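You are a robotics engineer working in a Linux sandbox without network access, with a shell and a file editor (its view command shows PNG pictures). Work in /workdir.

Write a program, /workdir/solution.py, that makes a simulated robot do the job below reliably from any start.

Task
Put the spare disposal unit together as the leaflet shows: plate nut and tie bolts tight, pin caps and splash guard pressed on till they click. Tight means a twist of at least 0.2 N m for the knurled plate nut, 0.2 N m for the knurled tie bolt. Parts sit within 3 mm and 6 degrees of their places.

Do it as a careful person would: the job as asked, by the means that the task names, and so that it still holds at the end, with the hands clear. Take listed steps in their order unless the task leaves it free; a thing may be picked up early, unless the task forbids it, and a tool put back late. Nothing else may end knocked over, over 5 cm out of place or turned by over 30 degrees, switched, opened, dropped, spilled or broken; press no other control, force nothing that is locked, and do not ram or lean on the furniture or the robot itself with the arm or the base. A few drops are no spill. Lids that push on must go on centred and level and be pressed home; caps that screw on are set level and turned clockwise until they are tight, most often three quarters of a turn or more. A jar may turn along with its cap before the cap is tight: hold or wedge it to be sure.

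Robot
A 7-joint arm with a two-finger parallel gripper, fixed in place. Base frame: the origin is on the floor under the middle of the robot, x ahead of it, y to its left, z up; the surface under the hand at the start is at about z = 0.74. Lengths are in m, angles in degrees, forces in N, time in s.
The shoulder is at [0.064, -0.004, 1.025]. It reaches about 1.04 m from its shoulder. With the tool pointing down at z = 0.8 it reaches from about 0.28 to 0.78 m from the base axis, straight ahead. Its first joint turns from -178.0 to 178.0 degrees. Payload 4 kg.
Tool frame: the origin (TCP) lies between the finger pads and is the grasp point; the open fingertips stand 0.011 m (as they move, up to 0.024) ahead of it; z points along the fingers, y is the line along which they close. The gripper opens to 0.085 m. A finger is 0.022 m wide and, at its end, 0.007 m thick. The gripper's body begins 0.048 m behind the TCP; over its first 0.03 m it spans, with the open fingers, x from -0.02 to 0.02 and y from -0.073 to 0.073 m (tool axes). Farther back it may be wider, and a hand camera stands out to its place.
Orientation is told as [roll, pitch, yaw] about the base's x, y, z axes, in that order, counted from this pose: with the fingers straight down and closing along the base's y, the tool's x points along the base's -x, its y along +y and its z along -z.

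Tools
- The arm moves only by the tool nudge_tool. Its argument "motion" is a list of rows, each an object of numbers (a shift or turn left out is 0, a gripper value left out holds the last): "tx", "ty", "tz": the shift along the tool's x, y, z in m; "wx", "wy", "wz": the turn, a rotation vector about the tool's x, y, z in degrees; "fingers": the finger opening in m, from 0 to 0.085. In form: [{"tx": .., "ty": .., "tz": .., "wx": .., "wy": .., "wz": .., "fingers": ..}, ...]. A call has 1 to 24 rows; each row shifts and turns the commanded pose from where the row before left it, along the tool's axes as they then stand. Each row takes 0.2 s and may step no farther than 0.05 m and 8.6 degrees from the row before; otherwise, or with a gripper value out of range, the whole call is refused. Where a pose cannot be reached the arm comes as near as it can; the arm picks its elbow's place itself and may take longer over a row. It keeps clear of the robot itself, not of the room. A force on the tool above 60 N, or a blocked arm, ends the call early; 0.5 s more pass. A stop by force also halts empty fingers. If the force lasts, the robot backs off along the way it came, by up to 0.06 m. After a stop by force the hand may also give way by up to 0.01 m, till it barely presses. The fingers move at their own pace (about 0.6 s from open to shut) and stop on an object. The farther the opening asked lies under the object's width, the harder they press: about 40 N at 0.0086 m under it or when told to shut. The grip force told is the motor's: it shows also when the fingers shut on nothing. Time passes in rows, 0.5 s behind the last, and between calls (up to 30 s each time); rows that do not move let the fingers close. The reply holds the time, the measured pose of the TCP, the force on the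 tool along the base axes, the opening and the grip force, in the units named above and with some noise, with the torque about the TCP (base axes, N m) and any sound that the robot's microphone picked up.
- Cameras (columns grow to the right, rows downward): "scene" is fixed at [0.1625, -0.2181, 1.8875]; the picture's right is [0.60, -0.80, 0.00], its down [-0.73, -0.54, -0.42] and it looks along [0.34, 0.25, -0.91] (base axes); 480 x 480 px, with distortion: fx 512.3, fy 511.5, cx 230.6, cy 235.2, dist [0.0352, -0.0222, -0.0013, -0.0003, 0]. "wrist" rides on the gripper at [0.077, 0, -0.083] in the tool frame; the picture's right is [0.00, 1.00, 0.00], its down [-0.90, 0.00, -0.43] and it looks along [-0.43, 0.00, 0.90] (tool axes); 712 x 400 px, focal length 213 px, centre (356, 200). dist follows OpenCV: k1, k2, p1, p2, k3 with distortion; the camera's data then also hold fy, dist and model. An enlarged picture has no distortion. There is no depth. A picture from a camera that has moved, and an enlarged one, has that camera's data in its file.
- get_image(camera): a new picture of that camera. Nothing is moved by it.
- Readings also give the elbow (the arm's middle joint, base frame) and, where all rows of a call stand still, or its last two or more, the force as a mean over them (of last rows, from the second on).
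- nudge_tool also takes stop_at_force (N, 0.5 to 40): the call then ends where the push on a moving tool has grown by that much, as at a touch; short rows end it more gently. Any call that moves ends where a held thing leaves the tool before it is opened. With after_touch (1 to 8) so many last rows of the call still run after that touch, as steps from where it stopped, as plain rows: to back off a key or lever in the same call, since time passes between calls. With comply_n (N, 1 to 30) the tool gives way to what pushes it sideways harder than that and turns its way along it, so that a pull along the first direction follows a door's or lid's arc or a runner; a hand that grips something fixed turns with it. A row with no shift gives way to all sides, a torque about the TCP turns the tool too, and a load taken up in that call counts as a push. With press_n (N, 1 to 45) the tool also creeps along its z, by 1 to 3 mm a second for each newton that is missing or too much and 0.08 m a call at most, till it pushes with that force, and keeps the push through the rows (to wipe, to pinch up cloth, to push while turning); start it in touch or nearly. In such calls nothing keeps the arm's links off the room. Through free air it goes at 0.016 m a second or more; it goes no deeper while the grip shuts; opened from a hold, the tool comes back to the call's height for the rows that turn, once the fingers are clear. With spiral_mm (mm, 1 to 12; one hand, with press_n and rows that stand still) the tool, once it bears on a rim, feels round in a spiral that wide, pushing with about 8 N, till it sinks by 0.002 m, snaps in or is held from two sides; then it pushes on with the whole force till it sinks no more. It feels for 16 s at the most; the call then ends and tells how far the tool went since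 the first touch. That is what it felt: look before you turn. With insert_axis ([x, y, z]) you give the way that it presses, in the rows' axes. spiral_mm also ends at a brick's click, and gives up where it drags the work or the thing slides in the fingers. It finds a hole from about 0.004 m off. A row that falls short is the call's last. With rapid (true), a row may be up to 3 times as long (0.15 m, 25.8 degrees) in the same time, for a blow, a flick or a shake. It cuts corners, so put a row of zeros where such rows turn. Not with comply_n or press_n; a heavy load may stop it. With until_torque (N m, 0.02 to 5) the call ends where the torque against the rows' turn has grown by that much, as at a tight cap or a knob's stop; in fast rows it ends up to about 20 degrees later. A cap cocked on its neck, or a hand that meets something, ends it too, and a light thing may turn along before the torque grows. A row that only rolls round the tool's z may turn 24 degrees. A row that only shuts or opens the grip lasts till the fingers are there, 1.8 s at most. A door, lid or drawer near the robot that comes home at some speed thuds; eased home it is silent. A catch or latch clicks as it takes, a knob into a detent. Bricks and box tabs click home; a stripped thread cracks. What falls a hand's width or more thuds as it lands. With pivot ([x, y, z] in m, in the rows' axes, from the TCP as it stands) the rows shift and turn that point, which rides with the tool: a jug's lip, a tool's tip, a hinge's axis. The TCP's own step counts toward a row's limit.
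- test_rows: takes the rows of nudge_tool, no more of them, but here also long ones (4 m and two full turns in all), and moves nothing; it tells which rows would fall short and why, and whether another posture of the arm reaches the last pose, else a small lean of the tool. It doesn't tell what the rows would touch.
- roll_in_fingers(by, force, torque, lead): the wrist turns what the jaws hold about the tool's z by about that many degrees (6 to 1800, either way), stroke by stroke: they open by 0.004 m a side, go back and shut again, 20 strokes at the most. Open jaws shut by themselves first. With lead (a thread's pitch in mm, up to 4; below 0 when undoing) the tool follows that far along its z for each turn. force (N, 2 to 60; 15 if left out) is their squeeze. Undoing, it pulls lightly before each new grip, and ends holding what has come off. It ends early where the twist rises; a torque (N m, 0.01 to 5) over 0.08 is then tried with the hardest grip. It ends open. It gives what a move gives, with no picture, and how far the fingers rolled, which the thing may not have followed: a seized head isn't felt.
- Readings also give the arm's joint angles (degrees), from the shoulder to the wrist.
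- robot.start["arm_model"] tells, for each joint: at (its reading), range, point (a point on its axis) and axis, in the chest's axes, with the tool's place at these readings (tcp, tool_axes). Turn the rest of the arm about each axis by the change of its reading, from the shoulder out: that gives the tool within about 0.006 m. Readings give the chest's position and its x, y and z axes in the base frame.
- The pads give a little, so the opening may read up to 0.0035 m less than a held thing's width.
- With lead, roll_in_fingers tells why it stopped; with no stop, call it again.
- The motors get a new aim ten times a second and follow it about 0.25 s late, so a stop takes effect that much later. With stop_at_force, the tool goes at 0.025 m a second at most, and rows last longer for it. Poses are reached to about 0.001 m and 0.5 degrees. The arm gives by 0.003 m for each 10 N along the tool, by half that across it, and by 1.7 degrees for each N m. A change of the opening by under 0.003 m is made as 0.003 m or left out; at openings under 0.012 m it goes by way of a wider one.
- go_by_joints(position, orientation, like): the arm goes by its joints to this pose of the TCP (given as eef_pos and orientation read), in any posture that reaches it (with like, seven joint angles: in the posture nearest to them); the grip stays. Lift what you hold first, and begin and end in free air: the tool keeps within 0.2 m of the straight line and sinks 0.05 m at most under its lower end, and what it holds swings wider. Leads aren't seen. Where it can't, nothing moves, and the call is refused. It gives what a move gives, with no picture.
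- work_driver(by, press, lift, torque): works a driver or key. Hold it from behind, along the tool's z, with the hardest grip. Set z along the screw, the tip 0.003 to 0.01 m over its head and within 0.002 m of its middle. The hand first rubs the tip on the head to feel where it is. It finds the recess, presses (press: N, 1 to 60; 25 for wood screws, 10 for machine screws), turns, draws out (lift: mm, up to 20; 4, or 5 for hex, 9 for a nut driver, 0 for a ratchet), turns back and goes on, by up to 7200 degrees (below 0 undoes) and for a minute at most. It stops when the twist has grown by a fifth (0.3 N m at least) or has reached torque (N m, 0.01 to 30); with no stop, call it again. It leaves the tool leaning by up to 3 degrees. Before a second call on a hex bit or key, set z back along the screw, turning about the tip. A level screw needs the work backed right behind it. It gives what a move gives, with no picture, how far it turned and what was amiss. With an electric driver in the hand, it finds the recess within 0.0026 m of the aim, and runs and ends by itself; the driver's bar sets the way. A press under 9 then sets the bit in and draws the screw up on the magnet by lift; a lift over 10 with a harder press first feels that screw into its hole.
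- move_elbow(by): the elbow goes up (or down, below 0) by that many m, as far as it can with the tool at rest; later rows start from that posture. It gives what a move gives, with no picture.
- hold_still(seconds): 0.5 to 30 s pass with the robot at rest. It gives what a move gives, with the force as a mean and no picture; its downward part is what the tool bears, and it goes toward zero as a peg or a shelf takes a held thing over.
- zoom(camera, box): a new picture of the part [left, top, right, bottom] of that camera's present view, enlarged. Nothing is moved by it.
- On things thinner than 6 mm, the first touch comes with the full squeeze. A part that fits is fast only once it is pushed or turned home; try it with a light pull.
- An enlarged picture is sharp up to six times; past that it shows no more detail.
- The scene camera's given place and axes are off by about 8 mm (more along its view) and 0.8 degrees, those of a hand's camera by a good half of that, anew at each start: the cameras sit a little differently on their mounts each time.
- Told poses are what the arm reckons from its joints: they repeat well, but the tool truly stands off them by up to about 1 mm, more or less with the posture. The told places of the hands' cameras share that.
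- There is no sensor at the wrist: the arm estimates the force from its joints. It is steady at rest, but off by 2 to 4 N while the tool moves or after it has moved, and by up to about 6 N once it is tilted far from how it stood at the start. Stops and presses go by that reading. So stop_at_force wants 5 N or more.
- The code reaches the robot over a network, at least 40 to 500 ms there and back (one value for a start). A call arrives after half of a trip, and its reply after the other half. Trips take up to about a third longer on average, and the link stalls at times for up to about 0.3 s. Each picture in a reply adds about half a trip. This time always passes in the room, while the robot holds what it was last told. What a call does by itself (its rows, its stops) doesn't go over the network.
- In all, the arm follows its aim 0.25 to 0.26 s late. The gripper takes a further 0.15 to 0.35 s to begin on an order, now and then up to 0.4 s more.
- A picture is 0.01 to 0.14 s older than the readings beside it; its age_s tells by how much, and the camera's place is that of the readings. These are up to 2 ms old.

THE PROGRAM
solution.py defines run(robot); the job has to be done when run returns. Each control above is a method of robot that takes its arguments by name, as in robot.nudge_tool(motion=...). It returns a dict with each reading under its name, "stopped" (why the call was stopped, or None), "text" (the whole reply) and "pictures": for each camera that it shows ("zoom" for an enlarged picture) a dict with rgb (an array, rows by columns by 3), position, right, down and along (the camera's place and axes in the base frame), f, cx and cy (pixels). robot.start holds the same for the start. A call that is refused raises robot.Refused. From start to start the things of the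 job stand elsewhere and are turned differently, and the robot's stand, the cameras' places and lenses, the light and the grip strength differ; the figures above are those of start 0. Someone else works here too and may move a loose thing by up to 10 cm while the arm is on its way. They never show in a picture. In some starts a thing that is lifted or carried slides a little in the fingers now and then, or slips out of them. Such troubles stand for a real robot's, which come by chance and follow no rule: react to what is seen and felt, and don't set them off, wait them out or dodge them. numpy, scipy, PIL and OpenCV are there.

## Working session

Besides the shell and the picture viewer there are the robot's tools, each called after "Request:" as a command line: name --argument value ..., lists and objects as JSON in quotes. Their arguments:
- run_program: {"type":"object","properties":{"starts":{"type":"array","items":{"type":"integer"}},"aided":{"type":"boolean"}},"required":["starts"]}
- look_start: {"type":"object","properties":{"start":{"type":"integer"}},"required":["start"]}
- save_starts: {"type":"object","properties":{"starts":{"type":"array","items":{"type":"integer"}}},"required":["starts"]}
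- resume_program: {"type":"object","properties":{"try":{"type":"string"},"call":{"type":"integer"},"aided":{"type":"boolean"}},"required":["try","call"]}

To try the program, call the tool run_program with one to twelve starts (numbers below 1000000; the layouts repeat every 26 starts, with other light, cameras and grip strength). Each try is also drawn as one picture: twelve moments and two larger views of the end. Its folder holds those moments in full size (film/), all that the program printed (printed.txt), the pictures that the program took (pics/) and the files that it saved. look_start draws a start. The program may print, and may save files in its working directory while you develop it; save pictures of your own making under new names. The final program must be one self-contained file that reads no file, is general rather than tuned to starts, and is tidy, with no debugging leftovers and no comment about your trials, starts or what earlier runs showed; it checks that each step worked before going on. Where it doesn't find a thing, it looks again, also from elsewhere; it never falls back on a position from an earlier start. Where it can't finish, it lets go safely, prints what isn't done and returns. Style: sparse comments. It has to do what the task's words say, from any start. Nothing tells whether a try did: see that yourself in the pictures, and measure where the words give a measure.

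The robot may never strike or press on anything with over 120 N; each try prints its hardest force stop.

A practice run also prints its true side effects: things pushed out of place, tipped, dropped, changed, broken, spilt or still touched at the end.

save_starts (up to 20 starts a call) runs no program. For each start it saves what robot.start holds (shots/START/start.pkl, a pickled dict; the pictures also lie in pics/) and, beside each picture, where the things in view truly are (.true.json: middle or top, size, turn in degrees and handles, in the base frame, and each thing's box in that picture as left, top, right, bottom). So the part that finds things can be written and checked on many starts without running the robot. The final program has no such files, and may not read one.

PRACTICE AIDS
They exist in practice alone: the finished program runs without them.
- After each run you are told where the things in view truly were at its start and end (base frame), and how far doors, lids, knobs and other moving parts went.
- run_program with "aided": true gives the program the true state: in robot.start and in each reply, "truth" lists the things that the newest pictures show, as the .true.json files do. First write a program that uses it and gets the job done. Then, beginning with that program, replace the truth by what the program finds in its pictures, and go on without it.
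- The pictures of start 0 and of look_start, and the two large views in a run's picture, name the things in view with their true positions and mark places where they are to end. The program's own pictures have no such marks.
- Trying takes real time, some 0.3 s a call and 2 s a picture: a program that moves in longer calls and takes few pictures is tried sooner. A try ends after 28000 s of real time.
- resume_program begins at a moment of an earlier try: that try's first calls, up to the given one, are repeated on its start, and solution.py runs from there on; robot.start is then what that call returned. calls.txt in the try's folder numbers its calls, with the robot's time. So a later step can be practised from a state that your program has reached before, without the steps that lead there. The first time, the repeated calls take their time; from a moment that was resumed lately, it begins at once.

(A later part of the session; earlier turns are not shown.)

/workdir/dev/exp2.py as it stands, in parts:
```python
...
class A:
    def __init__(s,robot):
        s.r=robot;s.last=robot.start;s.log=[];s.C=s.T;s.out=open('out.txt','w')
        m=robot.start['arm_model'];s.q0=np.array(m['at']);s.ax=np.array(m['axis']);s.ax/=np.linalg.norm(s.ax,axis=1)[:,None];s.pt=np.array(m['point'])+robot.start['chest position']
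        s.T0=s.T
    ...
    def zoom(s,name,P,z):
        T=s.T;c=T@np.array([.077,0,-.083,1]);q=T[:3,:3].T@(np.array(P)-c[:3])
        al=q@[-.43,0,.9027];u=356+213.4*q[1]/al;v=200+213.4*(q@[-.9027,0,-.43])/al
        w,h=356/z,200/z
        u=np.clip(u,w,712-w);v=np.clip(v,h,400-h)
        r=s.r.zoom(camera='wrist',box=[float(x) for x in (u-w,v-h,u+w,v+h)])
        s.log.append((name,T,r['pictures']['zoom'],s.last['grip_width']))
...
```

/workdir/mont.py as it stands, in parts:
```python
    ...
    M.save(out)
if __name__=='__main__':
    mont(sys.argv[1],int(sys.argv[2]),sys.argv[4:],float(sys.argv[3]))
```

View /tmp/a.png

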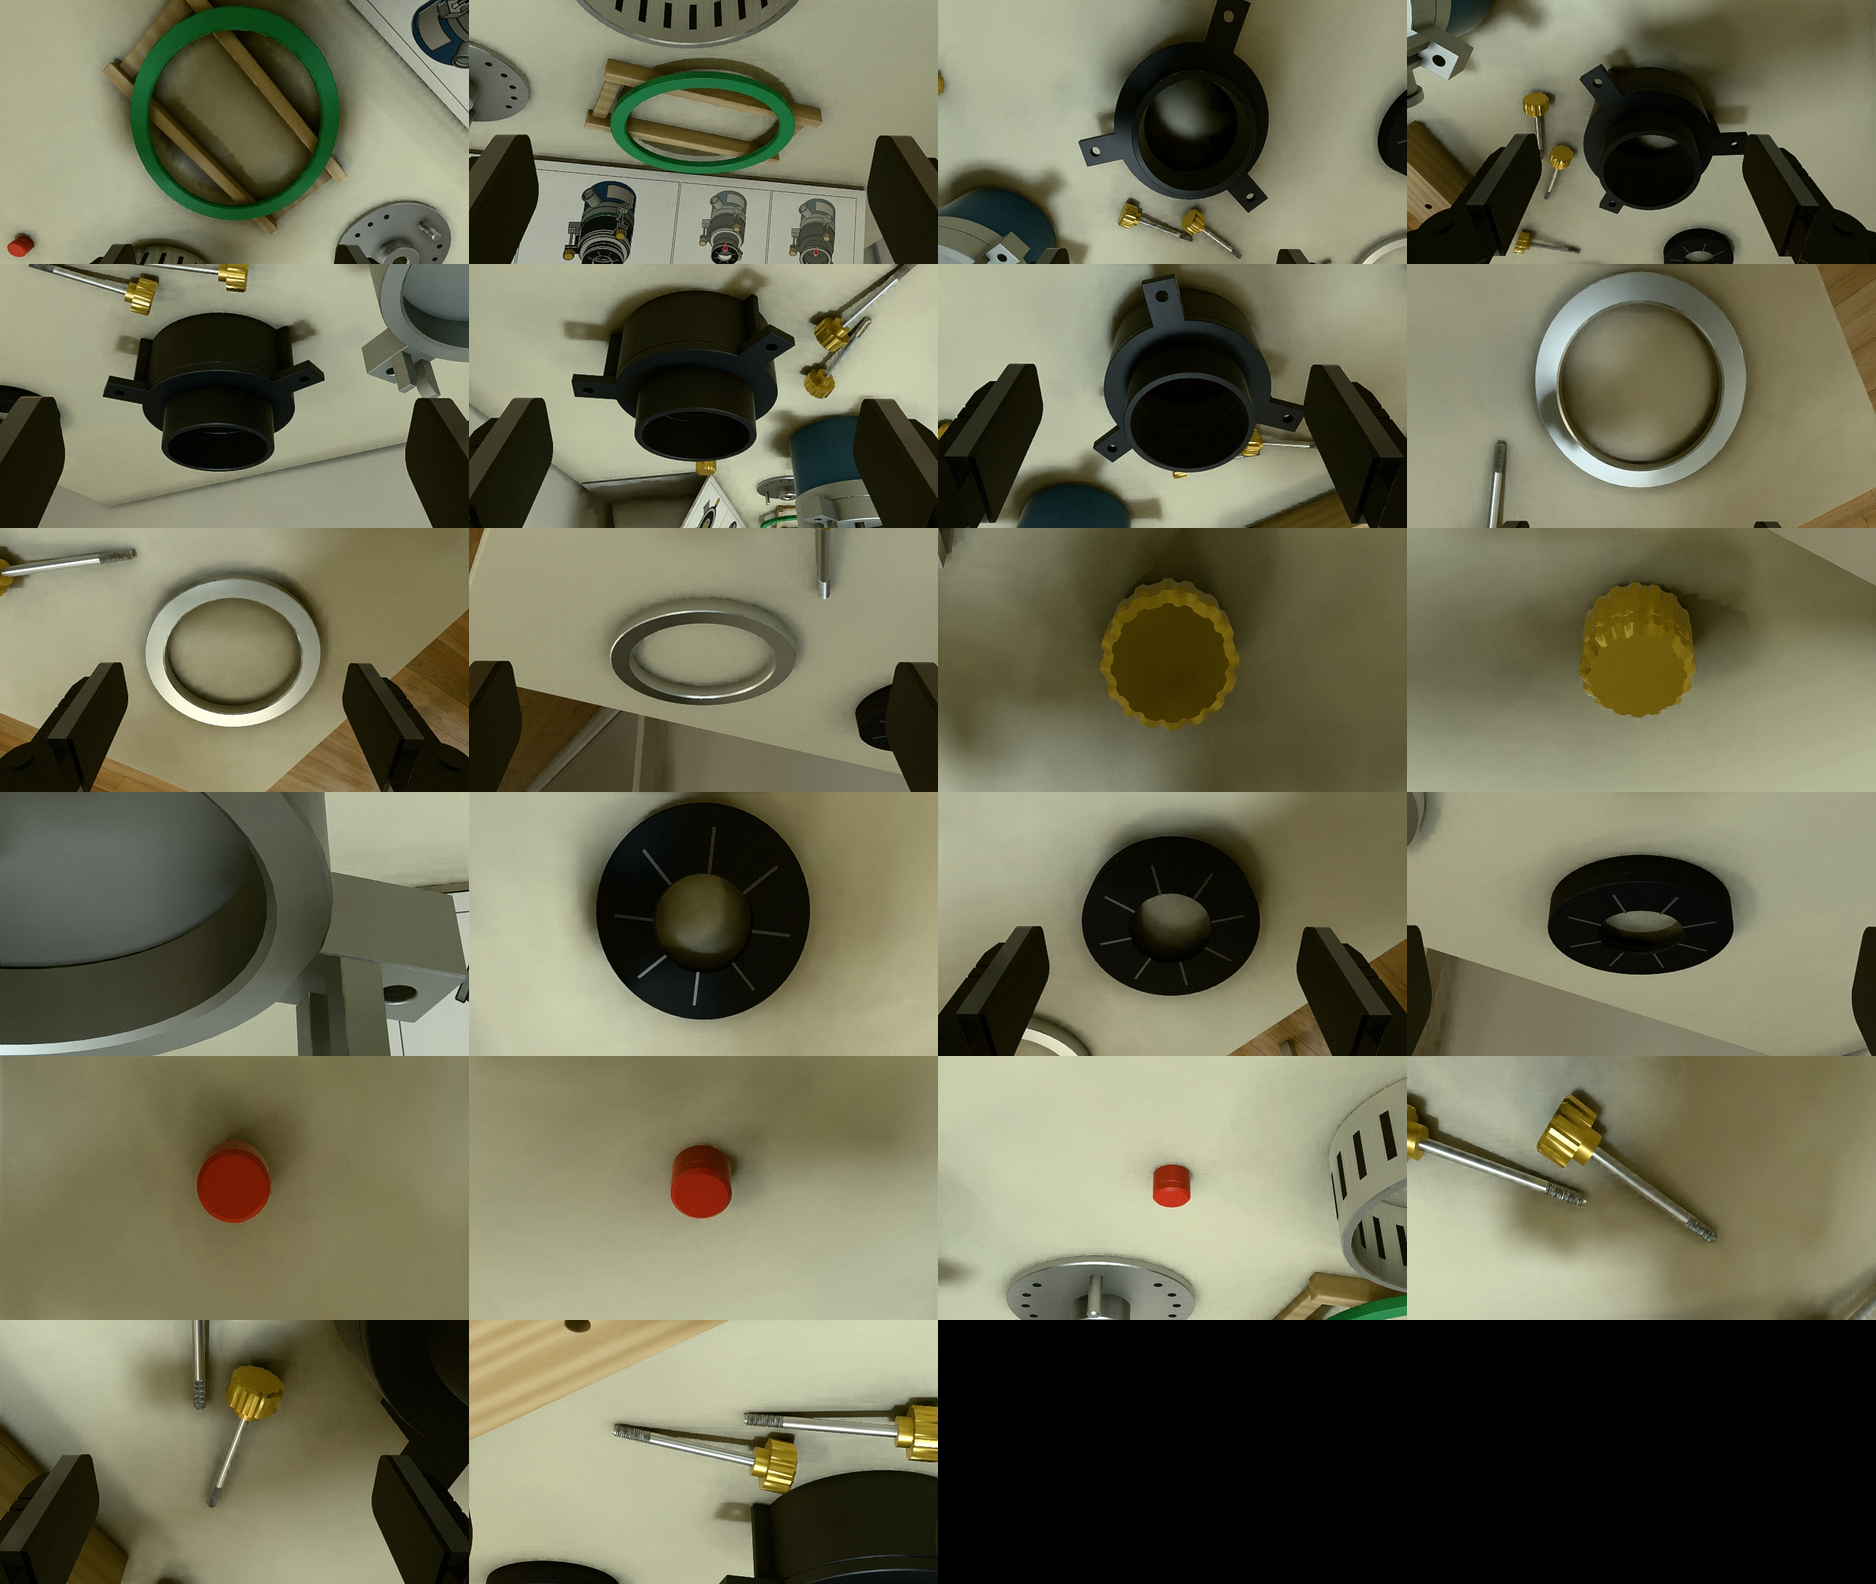

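View /tmp/b.png

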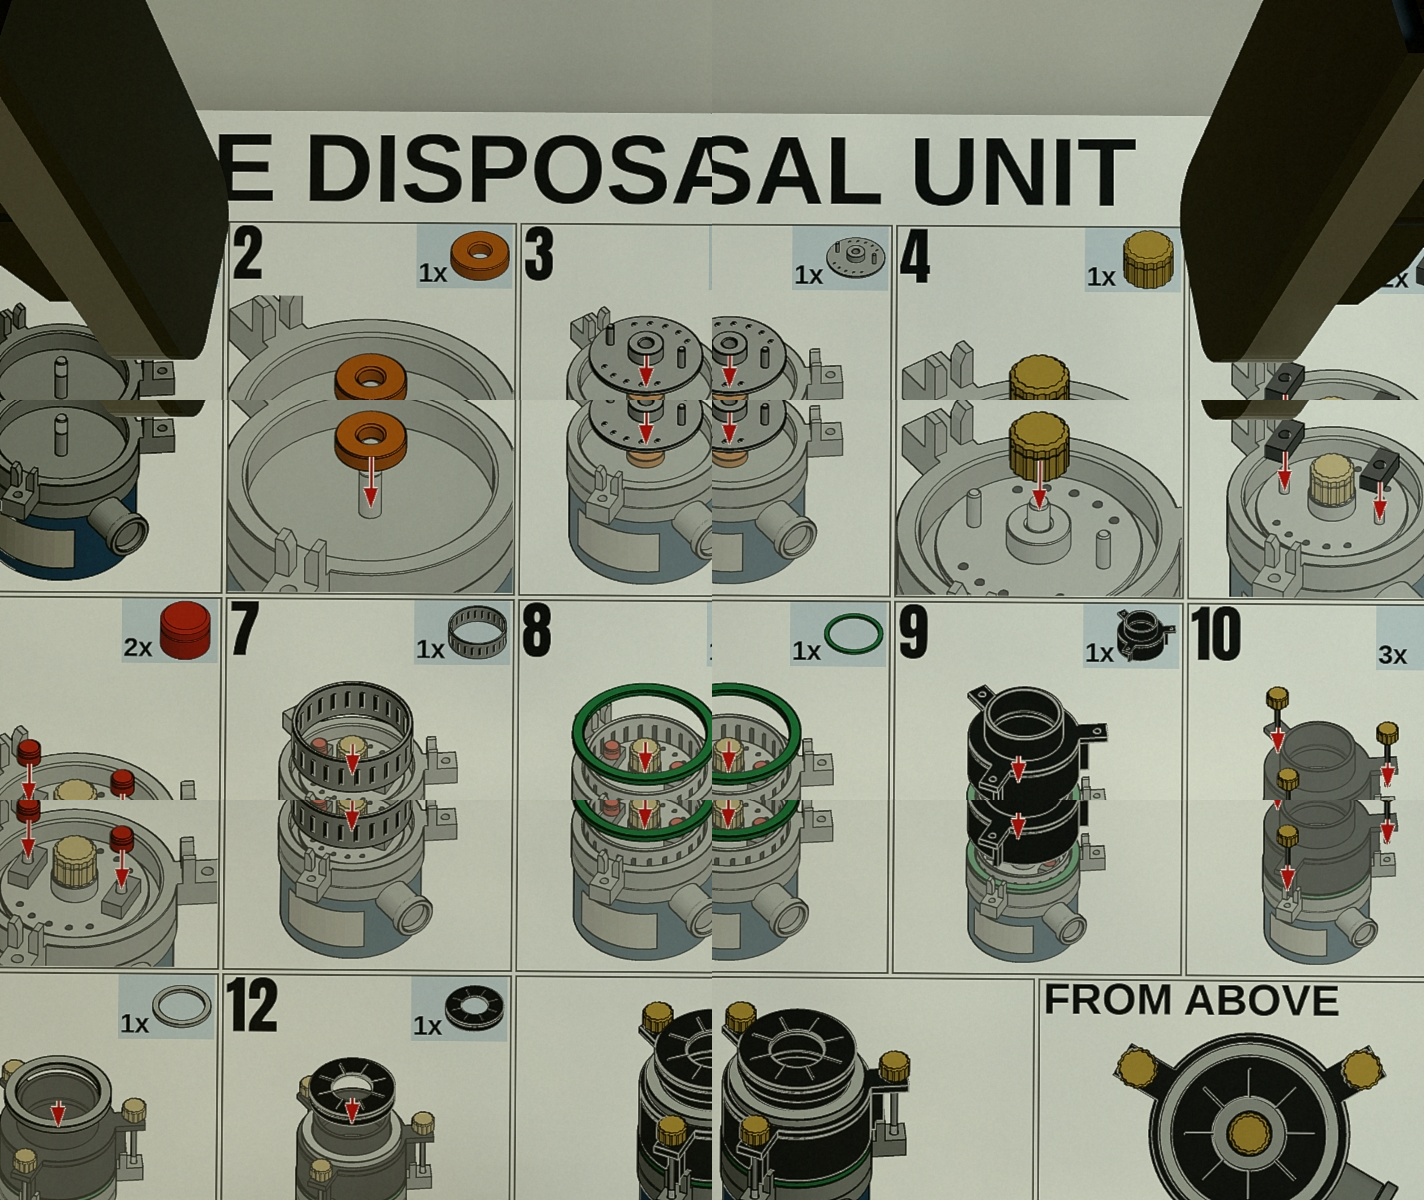

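```bash
cd /workdir; mkdir -p src; cat > src/a_geometry.py <<'E'
"""Puts the spare disposal unit together. Lengths are in mm and angles in degrees."""
import itertools
import math

import cv2
import numpy as np
from scipy import ndimage
from scipy.spatial.transform import Rotation

UP = np.array([0.0, 0.0, 1.0])
DOWN = np.diag([-1.0, 1.0, -1.0])


# ---------------------------------------------------------------- poses

def rot(vector):
    return cv2.Rodrigues(np.radians(np.asarray(vector, float)))[0]


def rotz(angle):
    return rot([0, 0, angle])


def rotvec(R):
    return Rotation.from_matrix(R).as_rotvec(degrees=True)


def pose(p=(0, 0, 0), R=np.eye(3)):
    T = np.eye(4)
    T[:3, :3], T[:3, 3] = R, p
    return T


def inv(T):
    return pose(-T[:3, :3].T @ T[:3, 3], T[:3, :3].T)


def apply(T, points):
    return np.asarray(points, float) @ T[:3, :3].T + T[:3, 3]


def shifted(T, by):
    return pose(T[:3, 3] + by, T[:3, :3])


def raised(T, by):
    return shifted(T, by * UP)


def unit(v):
    return v / (np.linalg.norm(v, axis=-1, keepdims=True) + 1e-12)


def bearing(v):
    return math.degrees(math.atan2(v[1], v[0]))


def polar(radius, angle, z=0.0):
    return np.array([radius * math.cos(math.radians(angle)), radius * math.sin(math.radians(angle)), z])


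def wrap(angle, period=360.0):
    return (angle + period / 2) % period - period / 2


def tilt_of(T):
    return math.degrees(math.acos(np.clip(T[2, 2], -1, 1)))


def apart(A, B):
    """Level distance between two poses."""
    return float(np.linalg.norm(A[:2, 3] - B[:2, 3]))


# ---------------------------------------------------------------- shapes

class Shape:
    """Upright tubes and boxes, and the edges that a camera sees on them."""

    def __init__(self, spacing):
        self.spacing = spacing
        self.points, self.tangents = np.zeros((0, 3)), np.zeros((0, 3))
        self.tubes, self.boxes, self.barrels = [], [], []

    def add(self, points, tangents):
        self.points = np.vstack([self.points, points])
        self.tangents = np.vstack([self.tangents, tangents])
        return self

    def count(self, length, least):
        return max(least, int(length / self.spacing))

    def circle(self, r, z, at=(0, 0)):
        a = np.linspace(0, 2 * np.pi, self.count(6.3 * r, 16), endpoint=False)
        return self.add(np.c_[at[0] + r * np.cos(a), at[1] + r * np.sin(a), z + 0 * a],
                        np.c_[-np.sin(a), np.cos(a), 0 * a])

    def line(self, a, b):
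        a, b = np.asarray(a, float), np.asarray(b, float)
        n = self.count(np.linalg.norm(b - a), 2)
        return self.add(a + np.outer((np.arange(n) + 0.5) / n, b - a), np.tile(unit(b - a), (n, 1)))

    def tube(self, r0, r1, z0, z1, at=(0, 0), rims=True):
        self.tubes.append((np.array([at[0], at[1]], float), r0, r1, z0, z1))
        self.barrels.append((np.array([at[0], at[1]], float), r1, z0, z1))
        if rims:
            for r, z in itertools.product((r0, r1) if r0 else (r1,), (z0, z1)):
                self.circle(r, z, at)
        return self

    def box(self, x, y, z, turn=0.0, edges=True):
        R = rotz(turn)
        low, high = np.array([x, y, z], float).T
        self.boxes.append((R, low, high))
        if edges:
            for a, b in itertools.combinations(itertools.product(x, y, z), 2):
                if sum(p != q for p, q in zip(a, b)) == 1:
                    self.line(R @ a, R @ b)
        return self

    def edges(self, eye):
        """Edge points and tangents, with the outlines of the barrels as seen from the eye."""
        points, tangents = [self.points], [self.tangents]
        for at, r, z0, z1 in self.barrels:
            away = eye[:2] - at
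            spread = math.degrees(math.acos(min(1.0, r / (np.linalg.norm(away) + 1e-9))))
            n = self.count(z1 - z0, 2)
            for side in (-spread, spread) if spread > 15 else ():
                foot = at + polar(r, bearing(away) + side)[:2]
                points.append(np.c_[np.tile(foot, (n, 1)), z0 + (np.arange(n) + 0.5) / n * (z1 - z0)])
                tangents.append(np.tile(UP, (n, 1)))
        return np.vstack(points), np.vstack(tangents)

    def hides(self, points, eye, grow):
        """Which points the solids, grown by that much, hide from the eye."""
        ray = eye - points + 1e-9
        hidden = np.zeros(len(points), bool)
        for at, r0, r1, z0, z1 in self.tubes:
            t = np.sort((np.array([[z0 - grow], [z1 + grow]]) - points[:, 2]) / ray[:, 2], axis=0).clip(0, 1)
            p, d = points[:, :2] - at, ray[:, :2]
            nearest = np.clip(-(p * d).sum(1) / (d * d).sum(1), t[0], t[1])
            near, a, b = (np.linalg.norm(p + d * s[:, None], axis=1) for s in (nearest, t[0], t[1]))
            hidden |= (t[1] > t[0]) & (near < r1 + grow) & (np.maximum(a, b) > (r0 - grow if r0 else -1))
        for R, low, high in self.boxes:
            p, d = points @ R, ray @ R + 1e-9
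            a, b = (low - grow - p) / d, (high + grow - p) / d
            hidden |= np.minimum(a, b).max(1).clip(0, 1) < np.maximum(a, b).min(1).clip(0, 1)
        return hidden

    def distance(self, points):
        """Signed distance of each point from the solids."""
        gaps = []
        for at, r0, r1, z0, z1 in self.tubes:
            r = np.linalg.norm(points[:, :2] - at, axis=1)
            gaps.append(np.c_[np.maximum(r - r1, r0 - r) if r0 else r - r1,
                              np.maximum(points[:, 2] - z1, z0 - points[:, 2])])
        for R, low, high in self.boxes:
            gaps.append(np.maximum(low - points @ R, points @ R - high))
        return np.min([np.linalg.norm(g.clip(0), axis=1) + g.max(1).clip(None, 0) for g in gaps], axis=0)


E
cat > src/c_fit.py <<'E'
# ---------------------------------------------------------------- fitting shapes to pictures

def camera_pose(picture):
    R = np.column_stack([picture["right"], picture["down"], picture["along"]])
    return pose(1000 * np.asarray(picture["position"]), Rotation.from_matrix(R).as_matrix())


def sample(image, uv):
    uv = np.asarray(uv, np.float32)
    return cv2.remap(image, uv[..., 0], uv[..., 1], cv2.INTER_LINEAR, borderMode=cv2.BORDER_REPLICATE)


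class View:
    """A picture, its camera, and the things that are known to stand in its way."""

    def __init__(self, picture, correction=np.eye(4), tool=None, screens=()):
        self.rgb = np.asarray(picture["rgb"], np.uint8)
        self.f, self.centre = picture["f"], np.array([picture["cx"], picture["cy"]]) - 0.5
        self.told = camera_pose(picture)
        self.camera = self.told @ correction
        self.tool, self.screens = tool, list(screens)
        self.tone = cv2.GaussianBlur(np.sqrt(self.rgb.astype(np.float32) + 8), (0, 0), 0.8)

    def project(self, points):
        q = apply(inv(self.camera), points)
        return self.f * q[..., :2] / np.maximum(q[..., 2:], 1.0) + self.centre

    def covers(self, uv, margin=3):
        return ((uv > margin) & (uv < np.array(self.rgb.shape[1::-1]) - 1 - margin)).all(-1)

    def on_level(self, uv, z):
        """Where the rays of these pixels meet the level z."""
        uv = np.asarray(uv, float)
        rays = np.concatenate([(uv - self.centre) / self.f, np.ones_like(uv[..., :1])], -1) @ self.camera[:3, :3].T
        return self.camera[:3, 3] + rays * (z - self.camera[2, 3]) / rays[..., 2:]

    def screened(self, points):
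        hidden = np.zeros(len(points), bool)
        for shape, T, grow in self.screens:
            hidden |= shape.hides(apply(inv(T), points), apply(inv(T), self.camera[:3, 3]), grow)
        return hidden

    def outline(self, shape, T):
        """The visible edge points of a shape: places, pixels and normals in the picture."""
        eye = apply(inv(T), self.camera[:3, 3])
        local, tangents = shape.edges(eye)
        points = apply(T, local)
        uv = self.project(points)
        keep = self.covers(uv) & ~shape.hides(local, eye, -0.15) & ~self.screened(points)
        along = unit(self.project(points + 0.1 * tangents @ T[:3, :3].T) - uv)
        return points[keep], uv[keep], (along[:, ::-1] * [1, -1])[keep]

    def contrast(self, uv, normals, reach):
        """Edge strength at each pixel step from -reach to reach along the normals."""
        lines = uv[:, None] + normals[:, None] * np.arange(-reach - 0.5, reach + 1)[:, None]
        aside = (normals[:, ::-1] * [1, -1])[:, None]
        profile = sum(sample(self.tone, lines + s * aside) for s in (-1.5, 0, 1.5)) / 3
        return np.linalg.norm(np.diff(profile, axis=1), axis=2)

    def match(self, uv, normals, reach):
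        """Offset and firmness of the likeliest edge near each predicted pixel."""
        g = self.contrast(uv, normals, reach + 4)
        a, b, c = g[:, 3:-5], g[:, 4:-4], g[:, 5:-3]
        crisp = (b - 0.8 * np.minimum(g[:, :-8], g[:, 8:])).clip(0) * ((b >= a) & (b > c))
        firm = crisp ** 2 / (crisp ** 2 + 0.16 ** 2)
        steps = np.arange(-reach, reach + 1)
        rows = np.arange(len(uv))
        best = (firm * crisp ** 0.25 * np.exp(-1.5 * (steps / reach) ** 2)).argmax(1)
        a, b, c = a[rows, best], b[rows, best], c[rows, best]
        return steps[best] + np.clip(0.5 * (c - a) / (2 * b - a - c + 1e-6), -0.5, 0.5), firm[rows, best]

    def slopes(self, points, normals):
        """Pixels along the normal for each mm that a point moves."""
        q = apply(inv(self.camera), points)
        return self.f / q[:, 2:] * np.c_[normals, -(normals * q[:, :2]).sum(1) / q[:, 2]] @ self.camera[:3, :3].T


E
cat > dev/lib.py <<'E'
import glob,json,sys,pickle,os
for _f in sorted(glob.glob('/workdir/src/*.py')): exec(compile(open(_f).read(),_f,'exec'))
np.set_printoptions(precision=2,suppress=True,linewidth=170)
def loadpic(f):
    p=json.load(open(f[:-4]+'.json'));p['rgb']=cv2.imread(f)[...,::-1].copy();return p
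def draw(v,items,scale=1):
    im=cv2.resize(v.rgb,None,fx=scale,fy=scale,interpolation=cv2.INTER_CUBIC)
    for sh,T in items:
        P,uv,n=v.outline(sh,T)
        if not len(P): continue
        d,w=v.match(uv,n,3)
        for p,ok in zip(uv,(abs(d)<1.5)&(w>.4)):
            cv2.circle(im,tuple(int(x) for x in np.round(((p+.5)*scale-.5)*8)),9,(0,255,0) if ok else (255,0,255),-1,cv2.LINE_AA,3)
    return im
def sheet(ims,cols,out='/tmp/a.png',scale=1):
    h=max(i.shape[0] for i in ims);w=max(i.shape[1] for i in ims)
    M=np.zeros((h*((len(ims)+cols-1)//cols),w*cols,3),np.uint8)
    for k,i in enumerate(ims): M[k//cols*h:k//cols*h+i.shape[0],k%cols*w:k%cols*w+i.shape[1]]=i
    if scale!=1: M=cv2.resize(M,None,fx=scale,fy=scale,interpolation=cv2.INTER_AREA)
    cv2.imwrite(out,M[...,::-1])
E
python3 - <<'E'
import sys;sys.path.insert(0,'/workdir/dev')
from lib import *
for s in range(6):
    d=pickle.load(open(f'/workdir/shots/{s}/start.pkl','rb'))
    T=pose(1000*np.array(d['eef_pos']),Rotation.from_euler('xyz',d['orientation'],degrees=True).as_matrix()@DOWN)
    M=inv(T)@camera_pose(d['pictures']['wrist']);print(M[:3,3],rotvec(M[:3,:3]))
fs=sorted(glob.glob('/workdir/runs/004_start0/pics/*zoom.png'))[:8]
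ims=[]
for f in [fs[i] for i in (1,4,5,7)]:
    im=cv2.resize(loadpic(f)['rgb'],None,fx=1.4,fy=1.4,interpolation=cv2.INTER_CUBIC);ims.append(im)
sheet(ims,2)
E
```

```text
[ 76.6   -0.44 -82.  ] [-19.99 -19.98  88.38]
[ 77.11   0.08 -82.07] [-20.06 -20.06  88.3 ]
[ 76.6    0.39 -81.7 ] [-19.99 -19.97  88.25]
[ 76.9   -0.01 -82.1 ] [-20.04 -19.92  88.32]
[ 76.6    0.13 -82.1 ] [-19.94 -20.03  88.36]
[ 76.74  -0.15 -81.67] [-19.99 -20.02  88.37]
```

View /tmp/a.png

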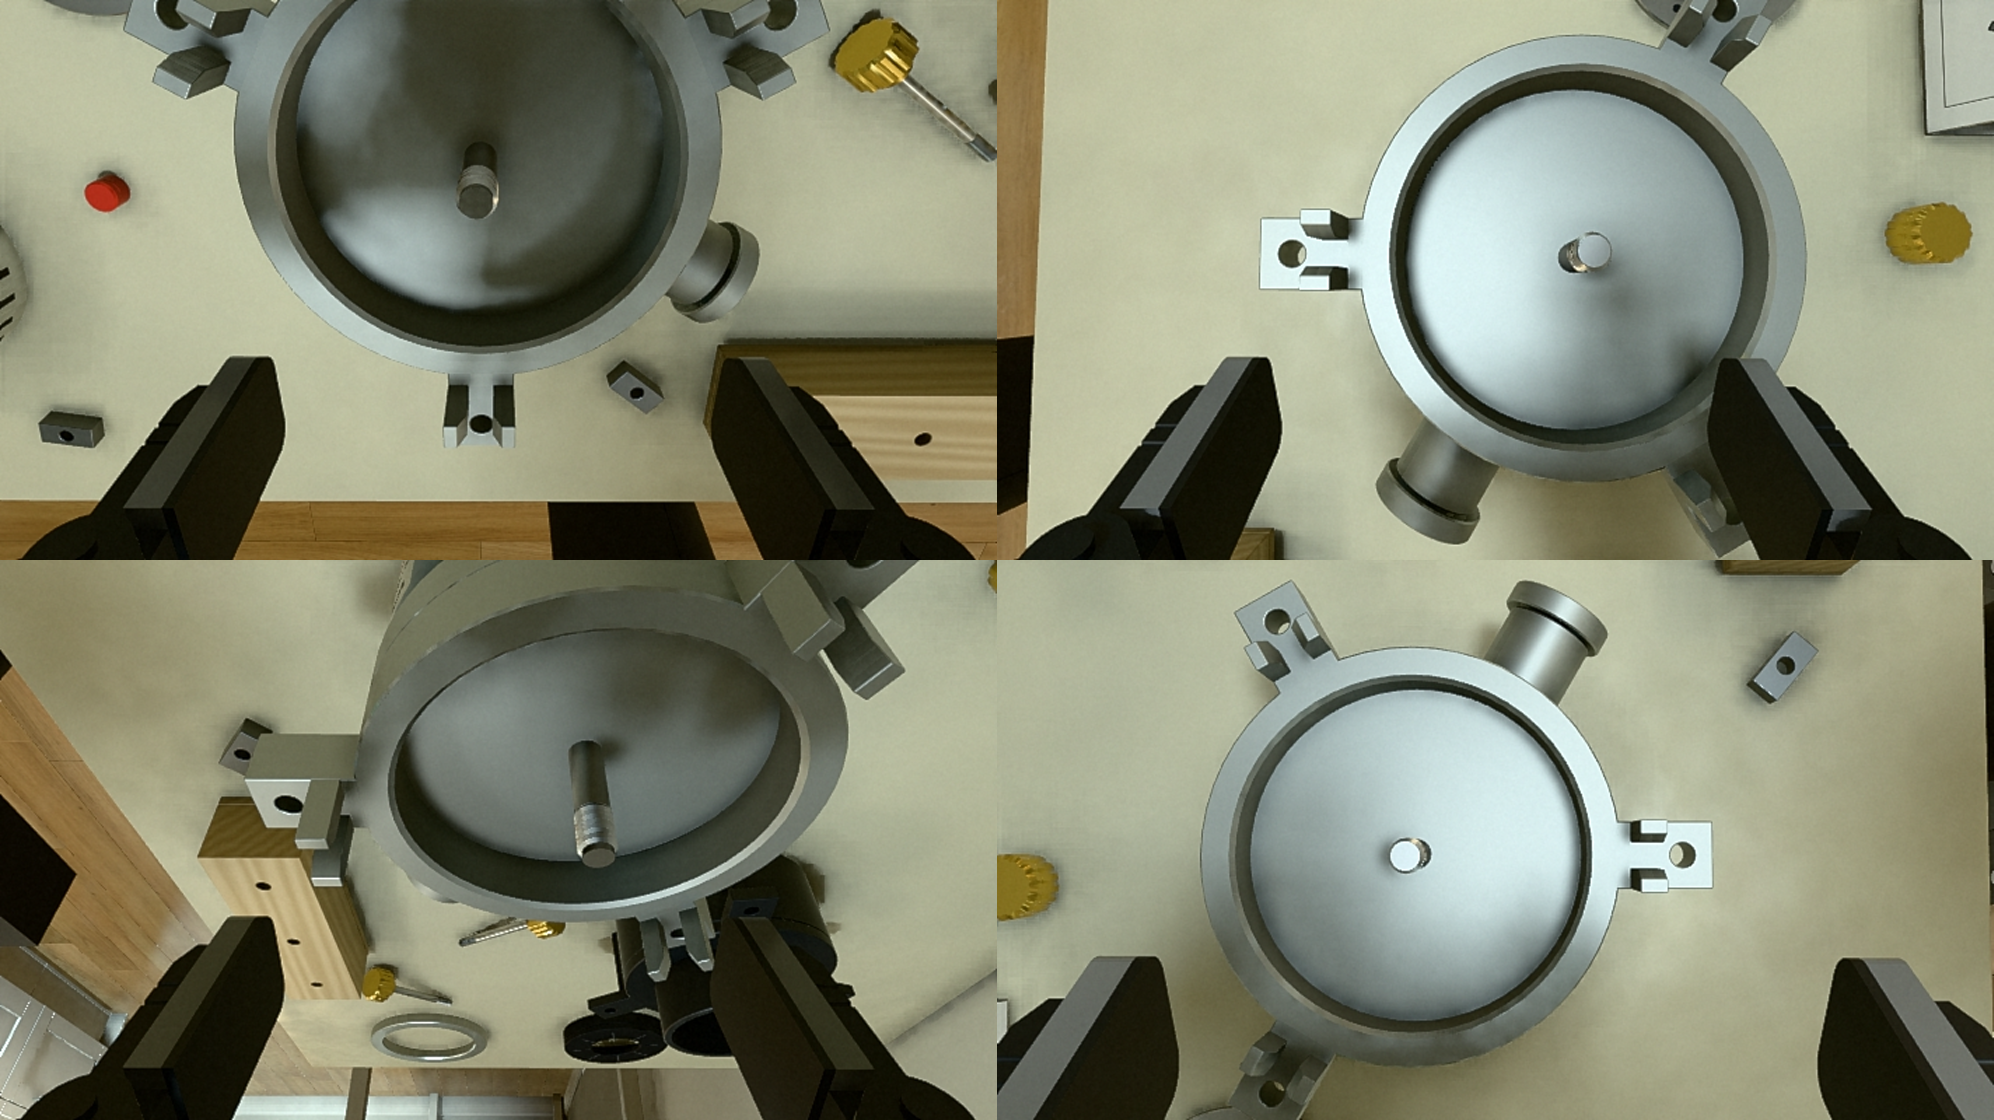

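```bash
cd /workdir; cat > dev/ba0.py <<'E'
from lib import *
from scipy.optimize import least_squares
log=pickle.load(open('/workdir/runs/005_start0/log.pkl','rb'))
Ms=np.array([np.r_[(M:=inv(T)@camera_pose(p))[:3,3],rotvec(M[:3,:3])] for n,T,p,w in log]);print(Ms.mean(0),Ms.std(0))
fs=sorted(glob.glob('/workdir/runs/004_start0/pics/*zoom.png'))[:8]
V=[View(loadpic(fs[i])) for i in (1,4,5,7)]
off=[(0,0),(997,0),(0,560),(997,560)]
obs={'shaft':[(477,202),(1594,249),(598,855),(1404,856)],
'holeW':[(481,424),(1292,254),(288,804),(1682,854)],
'holeNE':[None,(1724,8),(678,933),(1272,1090)],
'holeSE':[(782,8),None,None,(1277,621)],
'earWc1':[None,(1260,218),None,(1713,888)],
'earWc2':[None,(1259,289),(245,779),(1712,822)],
'lug':[(637,393),None,(241,754),(1786,665)],
'earWroot2':[(515,373),(1364,289),(357,780),(1616,822)],
'earWbot':[None,None,(259,734),None],
}
del obs['earWbot']
names=list(obs)
def res(x):
    X=pose(x[:3],rot(x[3:6]));r=[]
    for k,n in enumerate(names):
        for v,o,f in zip(V,obs[n],off):
            if o is None: continue
            v.camera=v.told@X
            r+=list(v.project(x[6+3*k:9+3*k])-((np.array(o)-f+.5)/1.4-.5))
    return np.r_[r,x[:3]/5,x[3:6]/.5]
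s=least_squares(res,np.r_[np.zeros(6),np.tile([520,150,830],len(names))],loss='soft_l1')
print(s.x[:6],np.abs(s.fun).mean())
for k,n in enumerate(names): print(n,s.x[6+3*k:9+3*k])
E
cd dev; python3 ba0.py
```

```text
[ 119.27  198.76 -861.21  -20.    -20.     88.41] [568.02 311.88 111.33   0.04   0.05   0.04]
[-1.56  2.14  0.9   0.25  0.49 -0.84] 3.447328177832491
shaft [524.49 150.4  859.97]
holeW [444.31 149.19 843.65]
holeNE [539.62 191.9  903.53]
holeSE [565.91  79.7  840.25]
earWc1 [434.19 159.29 840.39]
earWc2 [428.97 139.29 825.6 ]
lug [381.24  72.79 748.24]
earWroot2 [460.07 139.52 825.97]
```

```bash
cd /workdir/dev; sed -i "s/inv(T)@camera_pose(p)/inv(pose(T[:3,3]*1000,T[:3,:3]))@camera_pose(p)/; s/'earWc1':.*/'earWc1':[None,(1260,218),(245,779),(1713,888)],/; s/'earWc2':.*/'earWc2':[None,(1259,289),None,(1712,822)],/; s/'holeNE':.*//; s/'holeSE':.*/'holeSE':[(782,8),None,(678,933),(1277,621)],/; s/'earWroot2':.*/'earWroot2':[(515,373),(1364,289),None,(1616,822)],'earWroot1':[(448,373),(1363,218),(357,780),(1617,888)],/" ba0.py; python3 ba0.py
```

```text
[ 76.99   0.06 -81.84 -20.   -20.    88.41] [0.36 0.36 0.17 0.04 0.05 0.04]
[-1.39  3.45  1.21  0.58  0.39 -0.24] 0.37944211446537013
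shaft [524.32 149.99 860.56]
holeW [444.51 149.6  843.82]
holeSE [564.79  80.03 843.18]
earWc1 [435.84 159.32 843.92]
earWc2 [435.82 139.96 843.99]
lug [380.7   73.33 746.91]
earWroot2 [464.38 139.92 844.73]
earWroot1 [464.07 159.44 844.27]
```

```bash
cd /workdir/dev; python3 - <<'E'
from lib import *
log=pickle.load(open('/workdir/runs/005_start0/log.pkl','rb'))+[(*l,0) for l in pickle.load(open('/workdir/runs/003_start0/log.pkl','rb'))]
A=[];b=[]
for n,T,p,w in log:
    C=camera_pose(p);R=C[:3,:3]@rot([-20,-20,88.4]).T
    A.append(np.c_[R,np.eye(3)]);b.append(C[:3,3]-T[:3,3]*1000)
x=np.linalg.lstsq(np.vstack(A),np.hstack(b),rcond=None)[0];print(x)
r=(np.hstack(b)-np.vstack(A)@x).reshape(-1,3);print(r.std(0));print(r[:12])
for s in range(20):
    d=pickle.load(open(f'/workdir/shots/{s}/start.pkl','rb'))
    C=camera_pose(d['pictures']['wrist']);R=C[:3,:3]@rot([-20,-20,88.4]).T
    m=d['arm_model'];ca=np.array(d['chest axes']).T
    tcp=1000*(np.array(d['chest position'])+ca@m['tcp'])
    print(C[:3,3]-R@x[:3]-1000*np.array(d['eef_pos']),tcp-1000*np.array(d['eef_pos']),d['chest position'],d['chest axes'][0],rotvec(np.array(m['tool_axes'])@C[:3,:3]))
E
```

```text
[ 76.91  -0.07 -82.93   0.04  -0.45  -1.14]
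[0.17 0.14 0.15]
[[-0.05  0.2  -0.1 ]
 [-0.1   0.27  0.23]
 [ 0.13  0.03 -0.17]
 [ 0.11 -0.18 -0.11]
 [-0.13 -0.12  0.23]
 [ 0.15 -0.19  0.1 ]
 [-0.17  0.04 -0.02]
 [-0.08 -0.25  0.03]
 [ 0.09 -0.19  0.12]
 [-0.13  0.01  0.27]
 [ 0.23 -0.02 -0.27]
 [ 0.14  0.01 -0.01]]
[ 0.28 -0.34 -0.96] [-0.13  0.25  0.  ] [-0.0001, 0.0001, 1.0248] [1.0, 0.0004, 0.0] [-19.99 -20.02  88.39]
[-0.09  0.24 -0.75] [-0.23 -0.14 -0.2 ] [0.0, 0.0, 1.0248] [1.0, 0.0004, 0.0] [-20.13 -20.05  88.25]
[ 0.29  0.62 -1.25] [ 0.23 -0.03 -0.4 ] [0.0001, 0.0, 1.0247] [1.0, 0.0004, 0.0] [-20.   -19.92  88.26]
[-0.02  0.26 -0.86] [-0.07 -0.02 -0.1 ] [-0.0001, 0.0, 1.0248] [1.0, 0.0004, 0.0] [-20.04 -19.94  88.34]
[ 0.28  0.15 -0.86] [-0.02  0.57 -0.1 ] [0.0, 0.0002, 1.0247] [1.0, 0.0004, 0.0] [-19.94 -20.01  88.3 ]
[ 0.18 -0.07 -1.25] [-0.25 -0.08 -0.1 ] [-0.0, -0.0001, 1.0247] [1.0, -0.0002, 0.0] [-20.   -19.96  88.4 ]
[ 0.43  0.27 -1.22] [-0.08 -0.32 -0.2 ] [0.0, -0.0002, 1.0247] [1.0, 0.0004, 0.0] [-20.03 -19.99  88.4 ]
[ 0.05  0.36 -0.89] [ 0.06 -0.14 -0.1 ] [-0.0, -0.0001, 1.0248] [1.0, 0.0004, 0.0] [-20.02 -19.89  88.3 ]
[-0.3   0.29 -1.34] [-0.1  -0.12 -0.1 ] [-0.0001, -0.0001, 1.0249] [1.0, 0.0004, 0.0] [-20.03 -19.97  88.39]
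[ 0.29 -0.36 -1.05] [-0.03  0.17 -0.1 ] [-0.0001, 0.0001, 1.0247] [1.0, 0.0004, 0.0] [-19.99 -20.02  88.39]
[-0.3   0.36 -0.94] [ 0.02 -0.23  0.  ] [0.0, -0.0002, 1.0248] [1.0, 0.0004, 0.0] [-20.06 -19.97  88.36]
[-0.04  0.44 -0.98] [-0.13  0.07  0.1 ] [0.0, 0.0, 1.0248] [1.0, 0.0004, 0.0] [-19.97 -19.99  88.38]
[-0.2   0.65 -0.64] [-0.01  0.35  0.  ] [-0.0, 0.0002, 1.0248] [1.0, 0.0004, 0.0] [-19.99 -19.98  88.26]
[-0.05 -0.11 -0.89] [ 0.22 -0.03  0.  ] [0.0001, 0.0, 1.0249] [1.0, 0.0004, 0.0] [-19.95 -19.98  88.37]
[-0.13  0.49 -0.78] [-0.1  0.1 -0.1] [-0.0, 0.0001, 1.0247] [1.0, 0.0, 0.0] [-20.02 -20.05  88.37]
[ 0.37  0.13 -0.76] [0.  0.  0.1] [-0.0, -0.0001, 1.0248] [1.0, 0.0, 0.0] [-19.95 -20.04  88.39]
[-0.14  0.19 -0.79] [ 0.04 -0.08  0.1 ] [-0.0, -0.0001, 1.0249] [1.0, 0.0004, 0.0] [-20.03 -20.02  88.37]
[-0.33  0.14 -0.68] [0.07 0.08 0.3 ] [0.0001, 0.0002, 1.025] [1.0, 0.0004, 0.0] [-20.01 -19.99  88.27]
[-0.13  0.36 -0.69] [0.1 0.2 0.1] [0.0, -0.0, 1.0249] [1.0, 0.0, 0.0] [-20.   -20.06  88.35]
[-0.28  0.01 -0.82] [-0.07  0.07 -0.1 ] [0.0, 0.0001, 1.0248] [1.0, 0.0004, 0.0] [-20.02 -19.94  88.33]
```

```bash
cd /workdir/dev; cat > meas.py <<'E'
from lib import *
def hand(w=85):
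    s=Shape(5);tip=11+math.sqrt(57.5**2-(w/2-5.7)**2)-44
    for t in (0,180):
        s.box((-11,11),(w/2,w/2+8),(tip-38,tip),t).box((-14,14),(w/2+4,w/2+28),(tip-75,tip-17),t)
    return s
MOUNT=pose([76.9,0,-82.9],rot([-20,-20,88.37]))
def mkview(f,X):
    p=loadpic(f);v=View(p,X);v.screens=[(hand(),v.told@inv(MOUNT),2)];return v
def bundle(objs,X,fitX=True,reaches=(12,12,8,8,5,5,3,3,3,2,2),vs=.3,dsig=1.5,freeat=2):
    # obj: dict(make,dims,T,views,sig,fixed)
    views=[v for o in objs for v in o['views']];offs=np.zeros((len(views),3))
    for o in objs: o['d0']=dict(o['dims']);o['keys']=[k for k in o['dims'] if k not in o.get('fixed',())]
    N=6+3*len(views)+sum(6+len(o['keys']) for o in objs)
    for it,reach in enumerate(reaches):
        H=np.zeros((N,N));g=np.zeros(N);pr=np.zeros(N);cur=np.zeros(N)
        pr[:6]=[5,5,5,.01,.01,.01] if fitX else 1e-7;pr[6:6+3*len(views)]=vs;cur[6:6+3*len(views)]=offs.ravel()
        k=6+3*len(views);vi=0;rs=[]
        for o in objs:
            sh=o['make'](**o['dims']);T=o['T'];nk=len(o['keys'])
            pr[k:k+6]=o.get('sig',[9,9,9,1e-6,1e-6,.3]);pr[k+6:k+6+nk]=dsig if it>=freeat else 1e-4
            shs=[o['make'](**{**o['dims'],q:o['dims'][q]+1e-5}) for q in o['keys']]
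            for v in o['views']:
                v.camera=shifted(v.told@X,offs[vi]);eye=apply(inv(T),v.camera[:3,3])
                L,tg=sh.edges(eye);P=apply(T,L);uv=v.project(P)
                keep=v.covers(uv)&~sh.hides(L,eye,-.15)&~v.screened(P)
                P,uv,n=v.outline(sh,T)
                if len(P):
                    d,w=v.match(uv,n,reach);w=w/(1+(d/(reach/3))**2);S=v.slopes(P,n);J=np.zeros((len(P),N))
                    Rc=v.camera[:3,:3];J[:,:3]=-S@Rc;J[:,3:6]=-np.cross(P-v.camera[:3,3],S)@Rc;J[:,6+3*vi:9+3*vi]=-S
                    J[:,k:k+3]=S;J[:,k+3:k+6]=np.cross(P-T[:3,3],S)
                    for j,s2 in enumerate(shs):
                        L2=s2.edges(eye)[0]
                        if L2.shape==L.shape: J[:,k+6+j]=(((L2-L)[keep]@T[:3,:3].T)*S).sum(1)/1e-5
                    w=w*.2;H+=J.T@(J*w[:,None]);g+=J.T@(w*d);rs.append((np.abs(d)*w).sum()/w.sum())
                vi+=1
            k+=6+nk
        H+=np.diag(1/pr**2);x=np.linalg.solve(H,g-cur/pr**2);sd=np.sqrt(np.diag(np.linalg.inv(H)))
        X=X@pose(x[:3],rot(np.degrees(x[3:6])));offs+=x[6:6+3*len(views)].reshape(-1,3);k=6+3*len(views)
        for o in objs:
            o['T']=pose(o['T'][:3,3]+x[k:k+3],rot(np.degrees(x[k+3:k+6]))@o['T'][:3,:3])
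            for j,q in enumerate(o['keys']): o['dims'][q]+=x[k+6+j]
            o['sd']=dict(zip(o['keys'],sd[k+6:]));k+=6+len(o['keys'])
    for v,f in zip(views,offs): v.camera=shifted(v.told@X,f)
    print('X',X[:3,3],rotvec(X[:3,:3]),'res',np.mean(rs).round(2),'offs',np.abs(offs).max(0))
    for o in objs: print(o['make'].__name__,o['T'][:3,3],rotvec(o['T'][:3,:3]),' '.join(f"{q}={o['dims'][q]:.2f}({o['sd'].get(q,0):.2f})" for q in o['dims']))
    return X
def motor(ro=61,rc=54,ri=52.3,top=104,zc=102,floor=86,rs=4,rt=3.2,zs=121,re=88.5,w=9.8,eb=90,rh=80.5,hr=3.7,f0=65,f1=73,fi=4,fo=10,ft=124,fk=119,fti=7):
    s=Shape(2.0).tube(ri,ro,0,zc,rims=False).tube(rc,ro,zc-1,top,rims=False).tube(0,ro-1,0,floor,rims=False).tube(0,rs,floor,zs-1,rims=False)
    s.barrels=[s.barrels[-1]]
    s.circle(ro,top).circle(rc,top).circle(ri,zc).circle(ri,floor).circle(rt,zs)
    for a in (30,150,270):
        s.box((ro-1,re),(-w,w),(eb,top),a,edges=False);R=rotz(a)
        for z in (eb,top):
            s.line(R@[ro,-w,z],R@[re,-w,z]).line(R@[ro,w,z],R@[re,w,z]).line(R@[re,-w,z],R@[re,w,z])
        s.circle(hr,top,polar(rh,a))
        for g in (1,-1):
            s.line(R@[re,g*w,eb],R@[re,g*w,top])
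            s.box((f0,f1),sorted((g*fi,g*fo)),(top,fk),a,edges=False).box((f0,f1),sorted((g*fti,g*fo)),(top,ft),a,edges=False)
            for f in (f0,f1): s.line(R@[f,g*fi,top],R@[f,g*fi,fk]).line(R@[f,g*fo,top],R@[f,g*fo,ft]).line(R@[f,g*fti,ft],R@[f,g*fo,ft]).line(R@[f,g*fti,ft],R@[f,g*fi,fk])
            for y,z in ((fi,top),(fi,fk),(fti,ft),(fo,ft)): s.line(R@[f0,g*y,z],R@[f1,g*y,z])
    return s
F3=sorted(glob.glob('/workdir/runs/003_start0/pics/*zoom.png'));F4=sorted(glob.glob('/workdir/runs/004_start0/pics/*zoom.png'));F5=sorted(glob.glob('/workdir/runs/005_start0/pics/*zoom.png'))
import inspect
def D(f): return {k:float(v.default) for k,v in inspect.signature(f).parameters.items()}
if __name__=='__main__':
    X=pose([-1.39,3.45,1.21],rot([.58,.39,-.24]))
    o=dict(make=motor,dims=D(motor),T=pose([524.5,149.7,739.5],rotz(-90)),views=[mkview(f,X) for f in F4[:8]+F3],fixed=['top'])
    X=bundle([o],X);X=bundle([o],X,reaches=(4,3,3,2,2,2),freeat=0)
    np.save('X0.npy',X)
    sheet([draw(o['views'][i],[(motor(**o['dims']),o['T'])],1.4) for i in (1,4,5,13)],2)
E
python3 meas.py
```

```text
X [-0.7   2.55 -0.66] [ 0.31  0.18 -0.34] res 0.27 offs [0.86 1.   0.44]
motor [524.64 149.91 739.74] [ -0.    -0.   -89.87] ro=62.00(0.04) rc=53.84(0.03) ri=52.35(0.03) top=104.00(0.00) zc=102.39(0.07) floor=85.29(0.09) rs=4.70(0.06) rt=4.00(0.06) zs=121.28(0.15) re=89.44(0.07) w=9.98(0.04) eb=90.00(1.50) rh=80.57(0.08) hr=3.70(0.05) f0=65.00(1.50) f1=73.00(1.50) fi=4.00(1.50) fo=10.00(1.50) ft=124.00(1.50) fk=118.36(0.20) fti=7.00(1.50)
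X [-0.7   2.55 -0.61] [ 0.31  0.18 -0.34] res 0.26 offs [0.82 0.97 0.44]
motor [524.63 149.91 739.75] [ -0.    -0.   -89.86] ro=61.98(0.04) rc=53.83(0.03) ri=52.34(0.03) top=104.00(0.00) zc=102.38(0.07) floor=85.29(0.09) rs=4.93(0.05) rt=4.00(0.06) zs=121.27(0.15) re=89.41(0.07) w=9.99(0.04) eb=90.00(1.50) rh=80.54(0.08) hr=3.70(0.05) f0=65.00(1.50) f1=73.00(1.50) fi=4.00(1.50) fo=10.00(1.50) ft=124.00(1.50) fk=118.32(0.20) fti=7.00(1.50)
```

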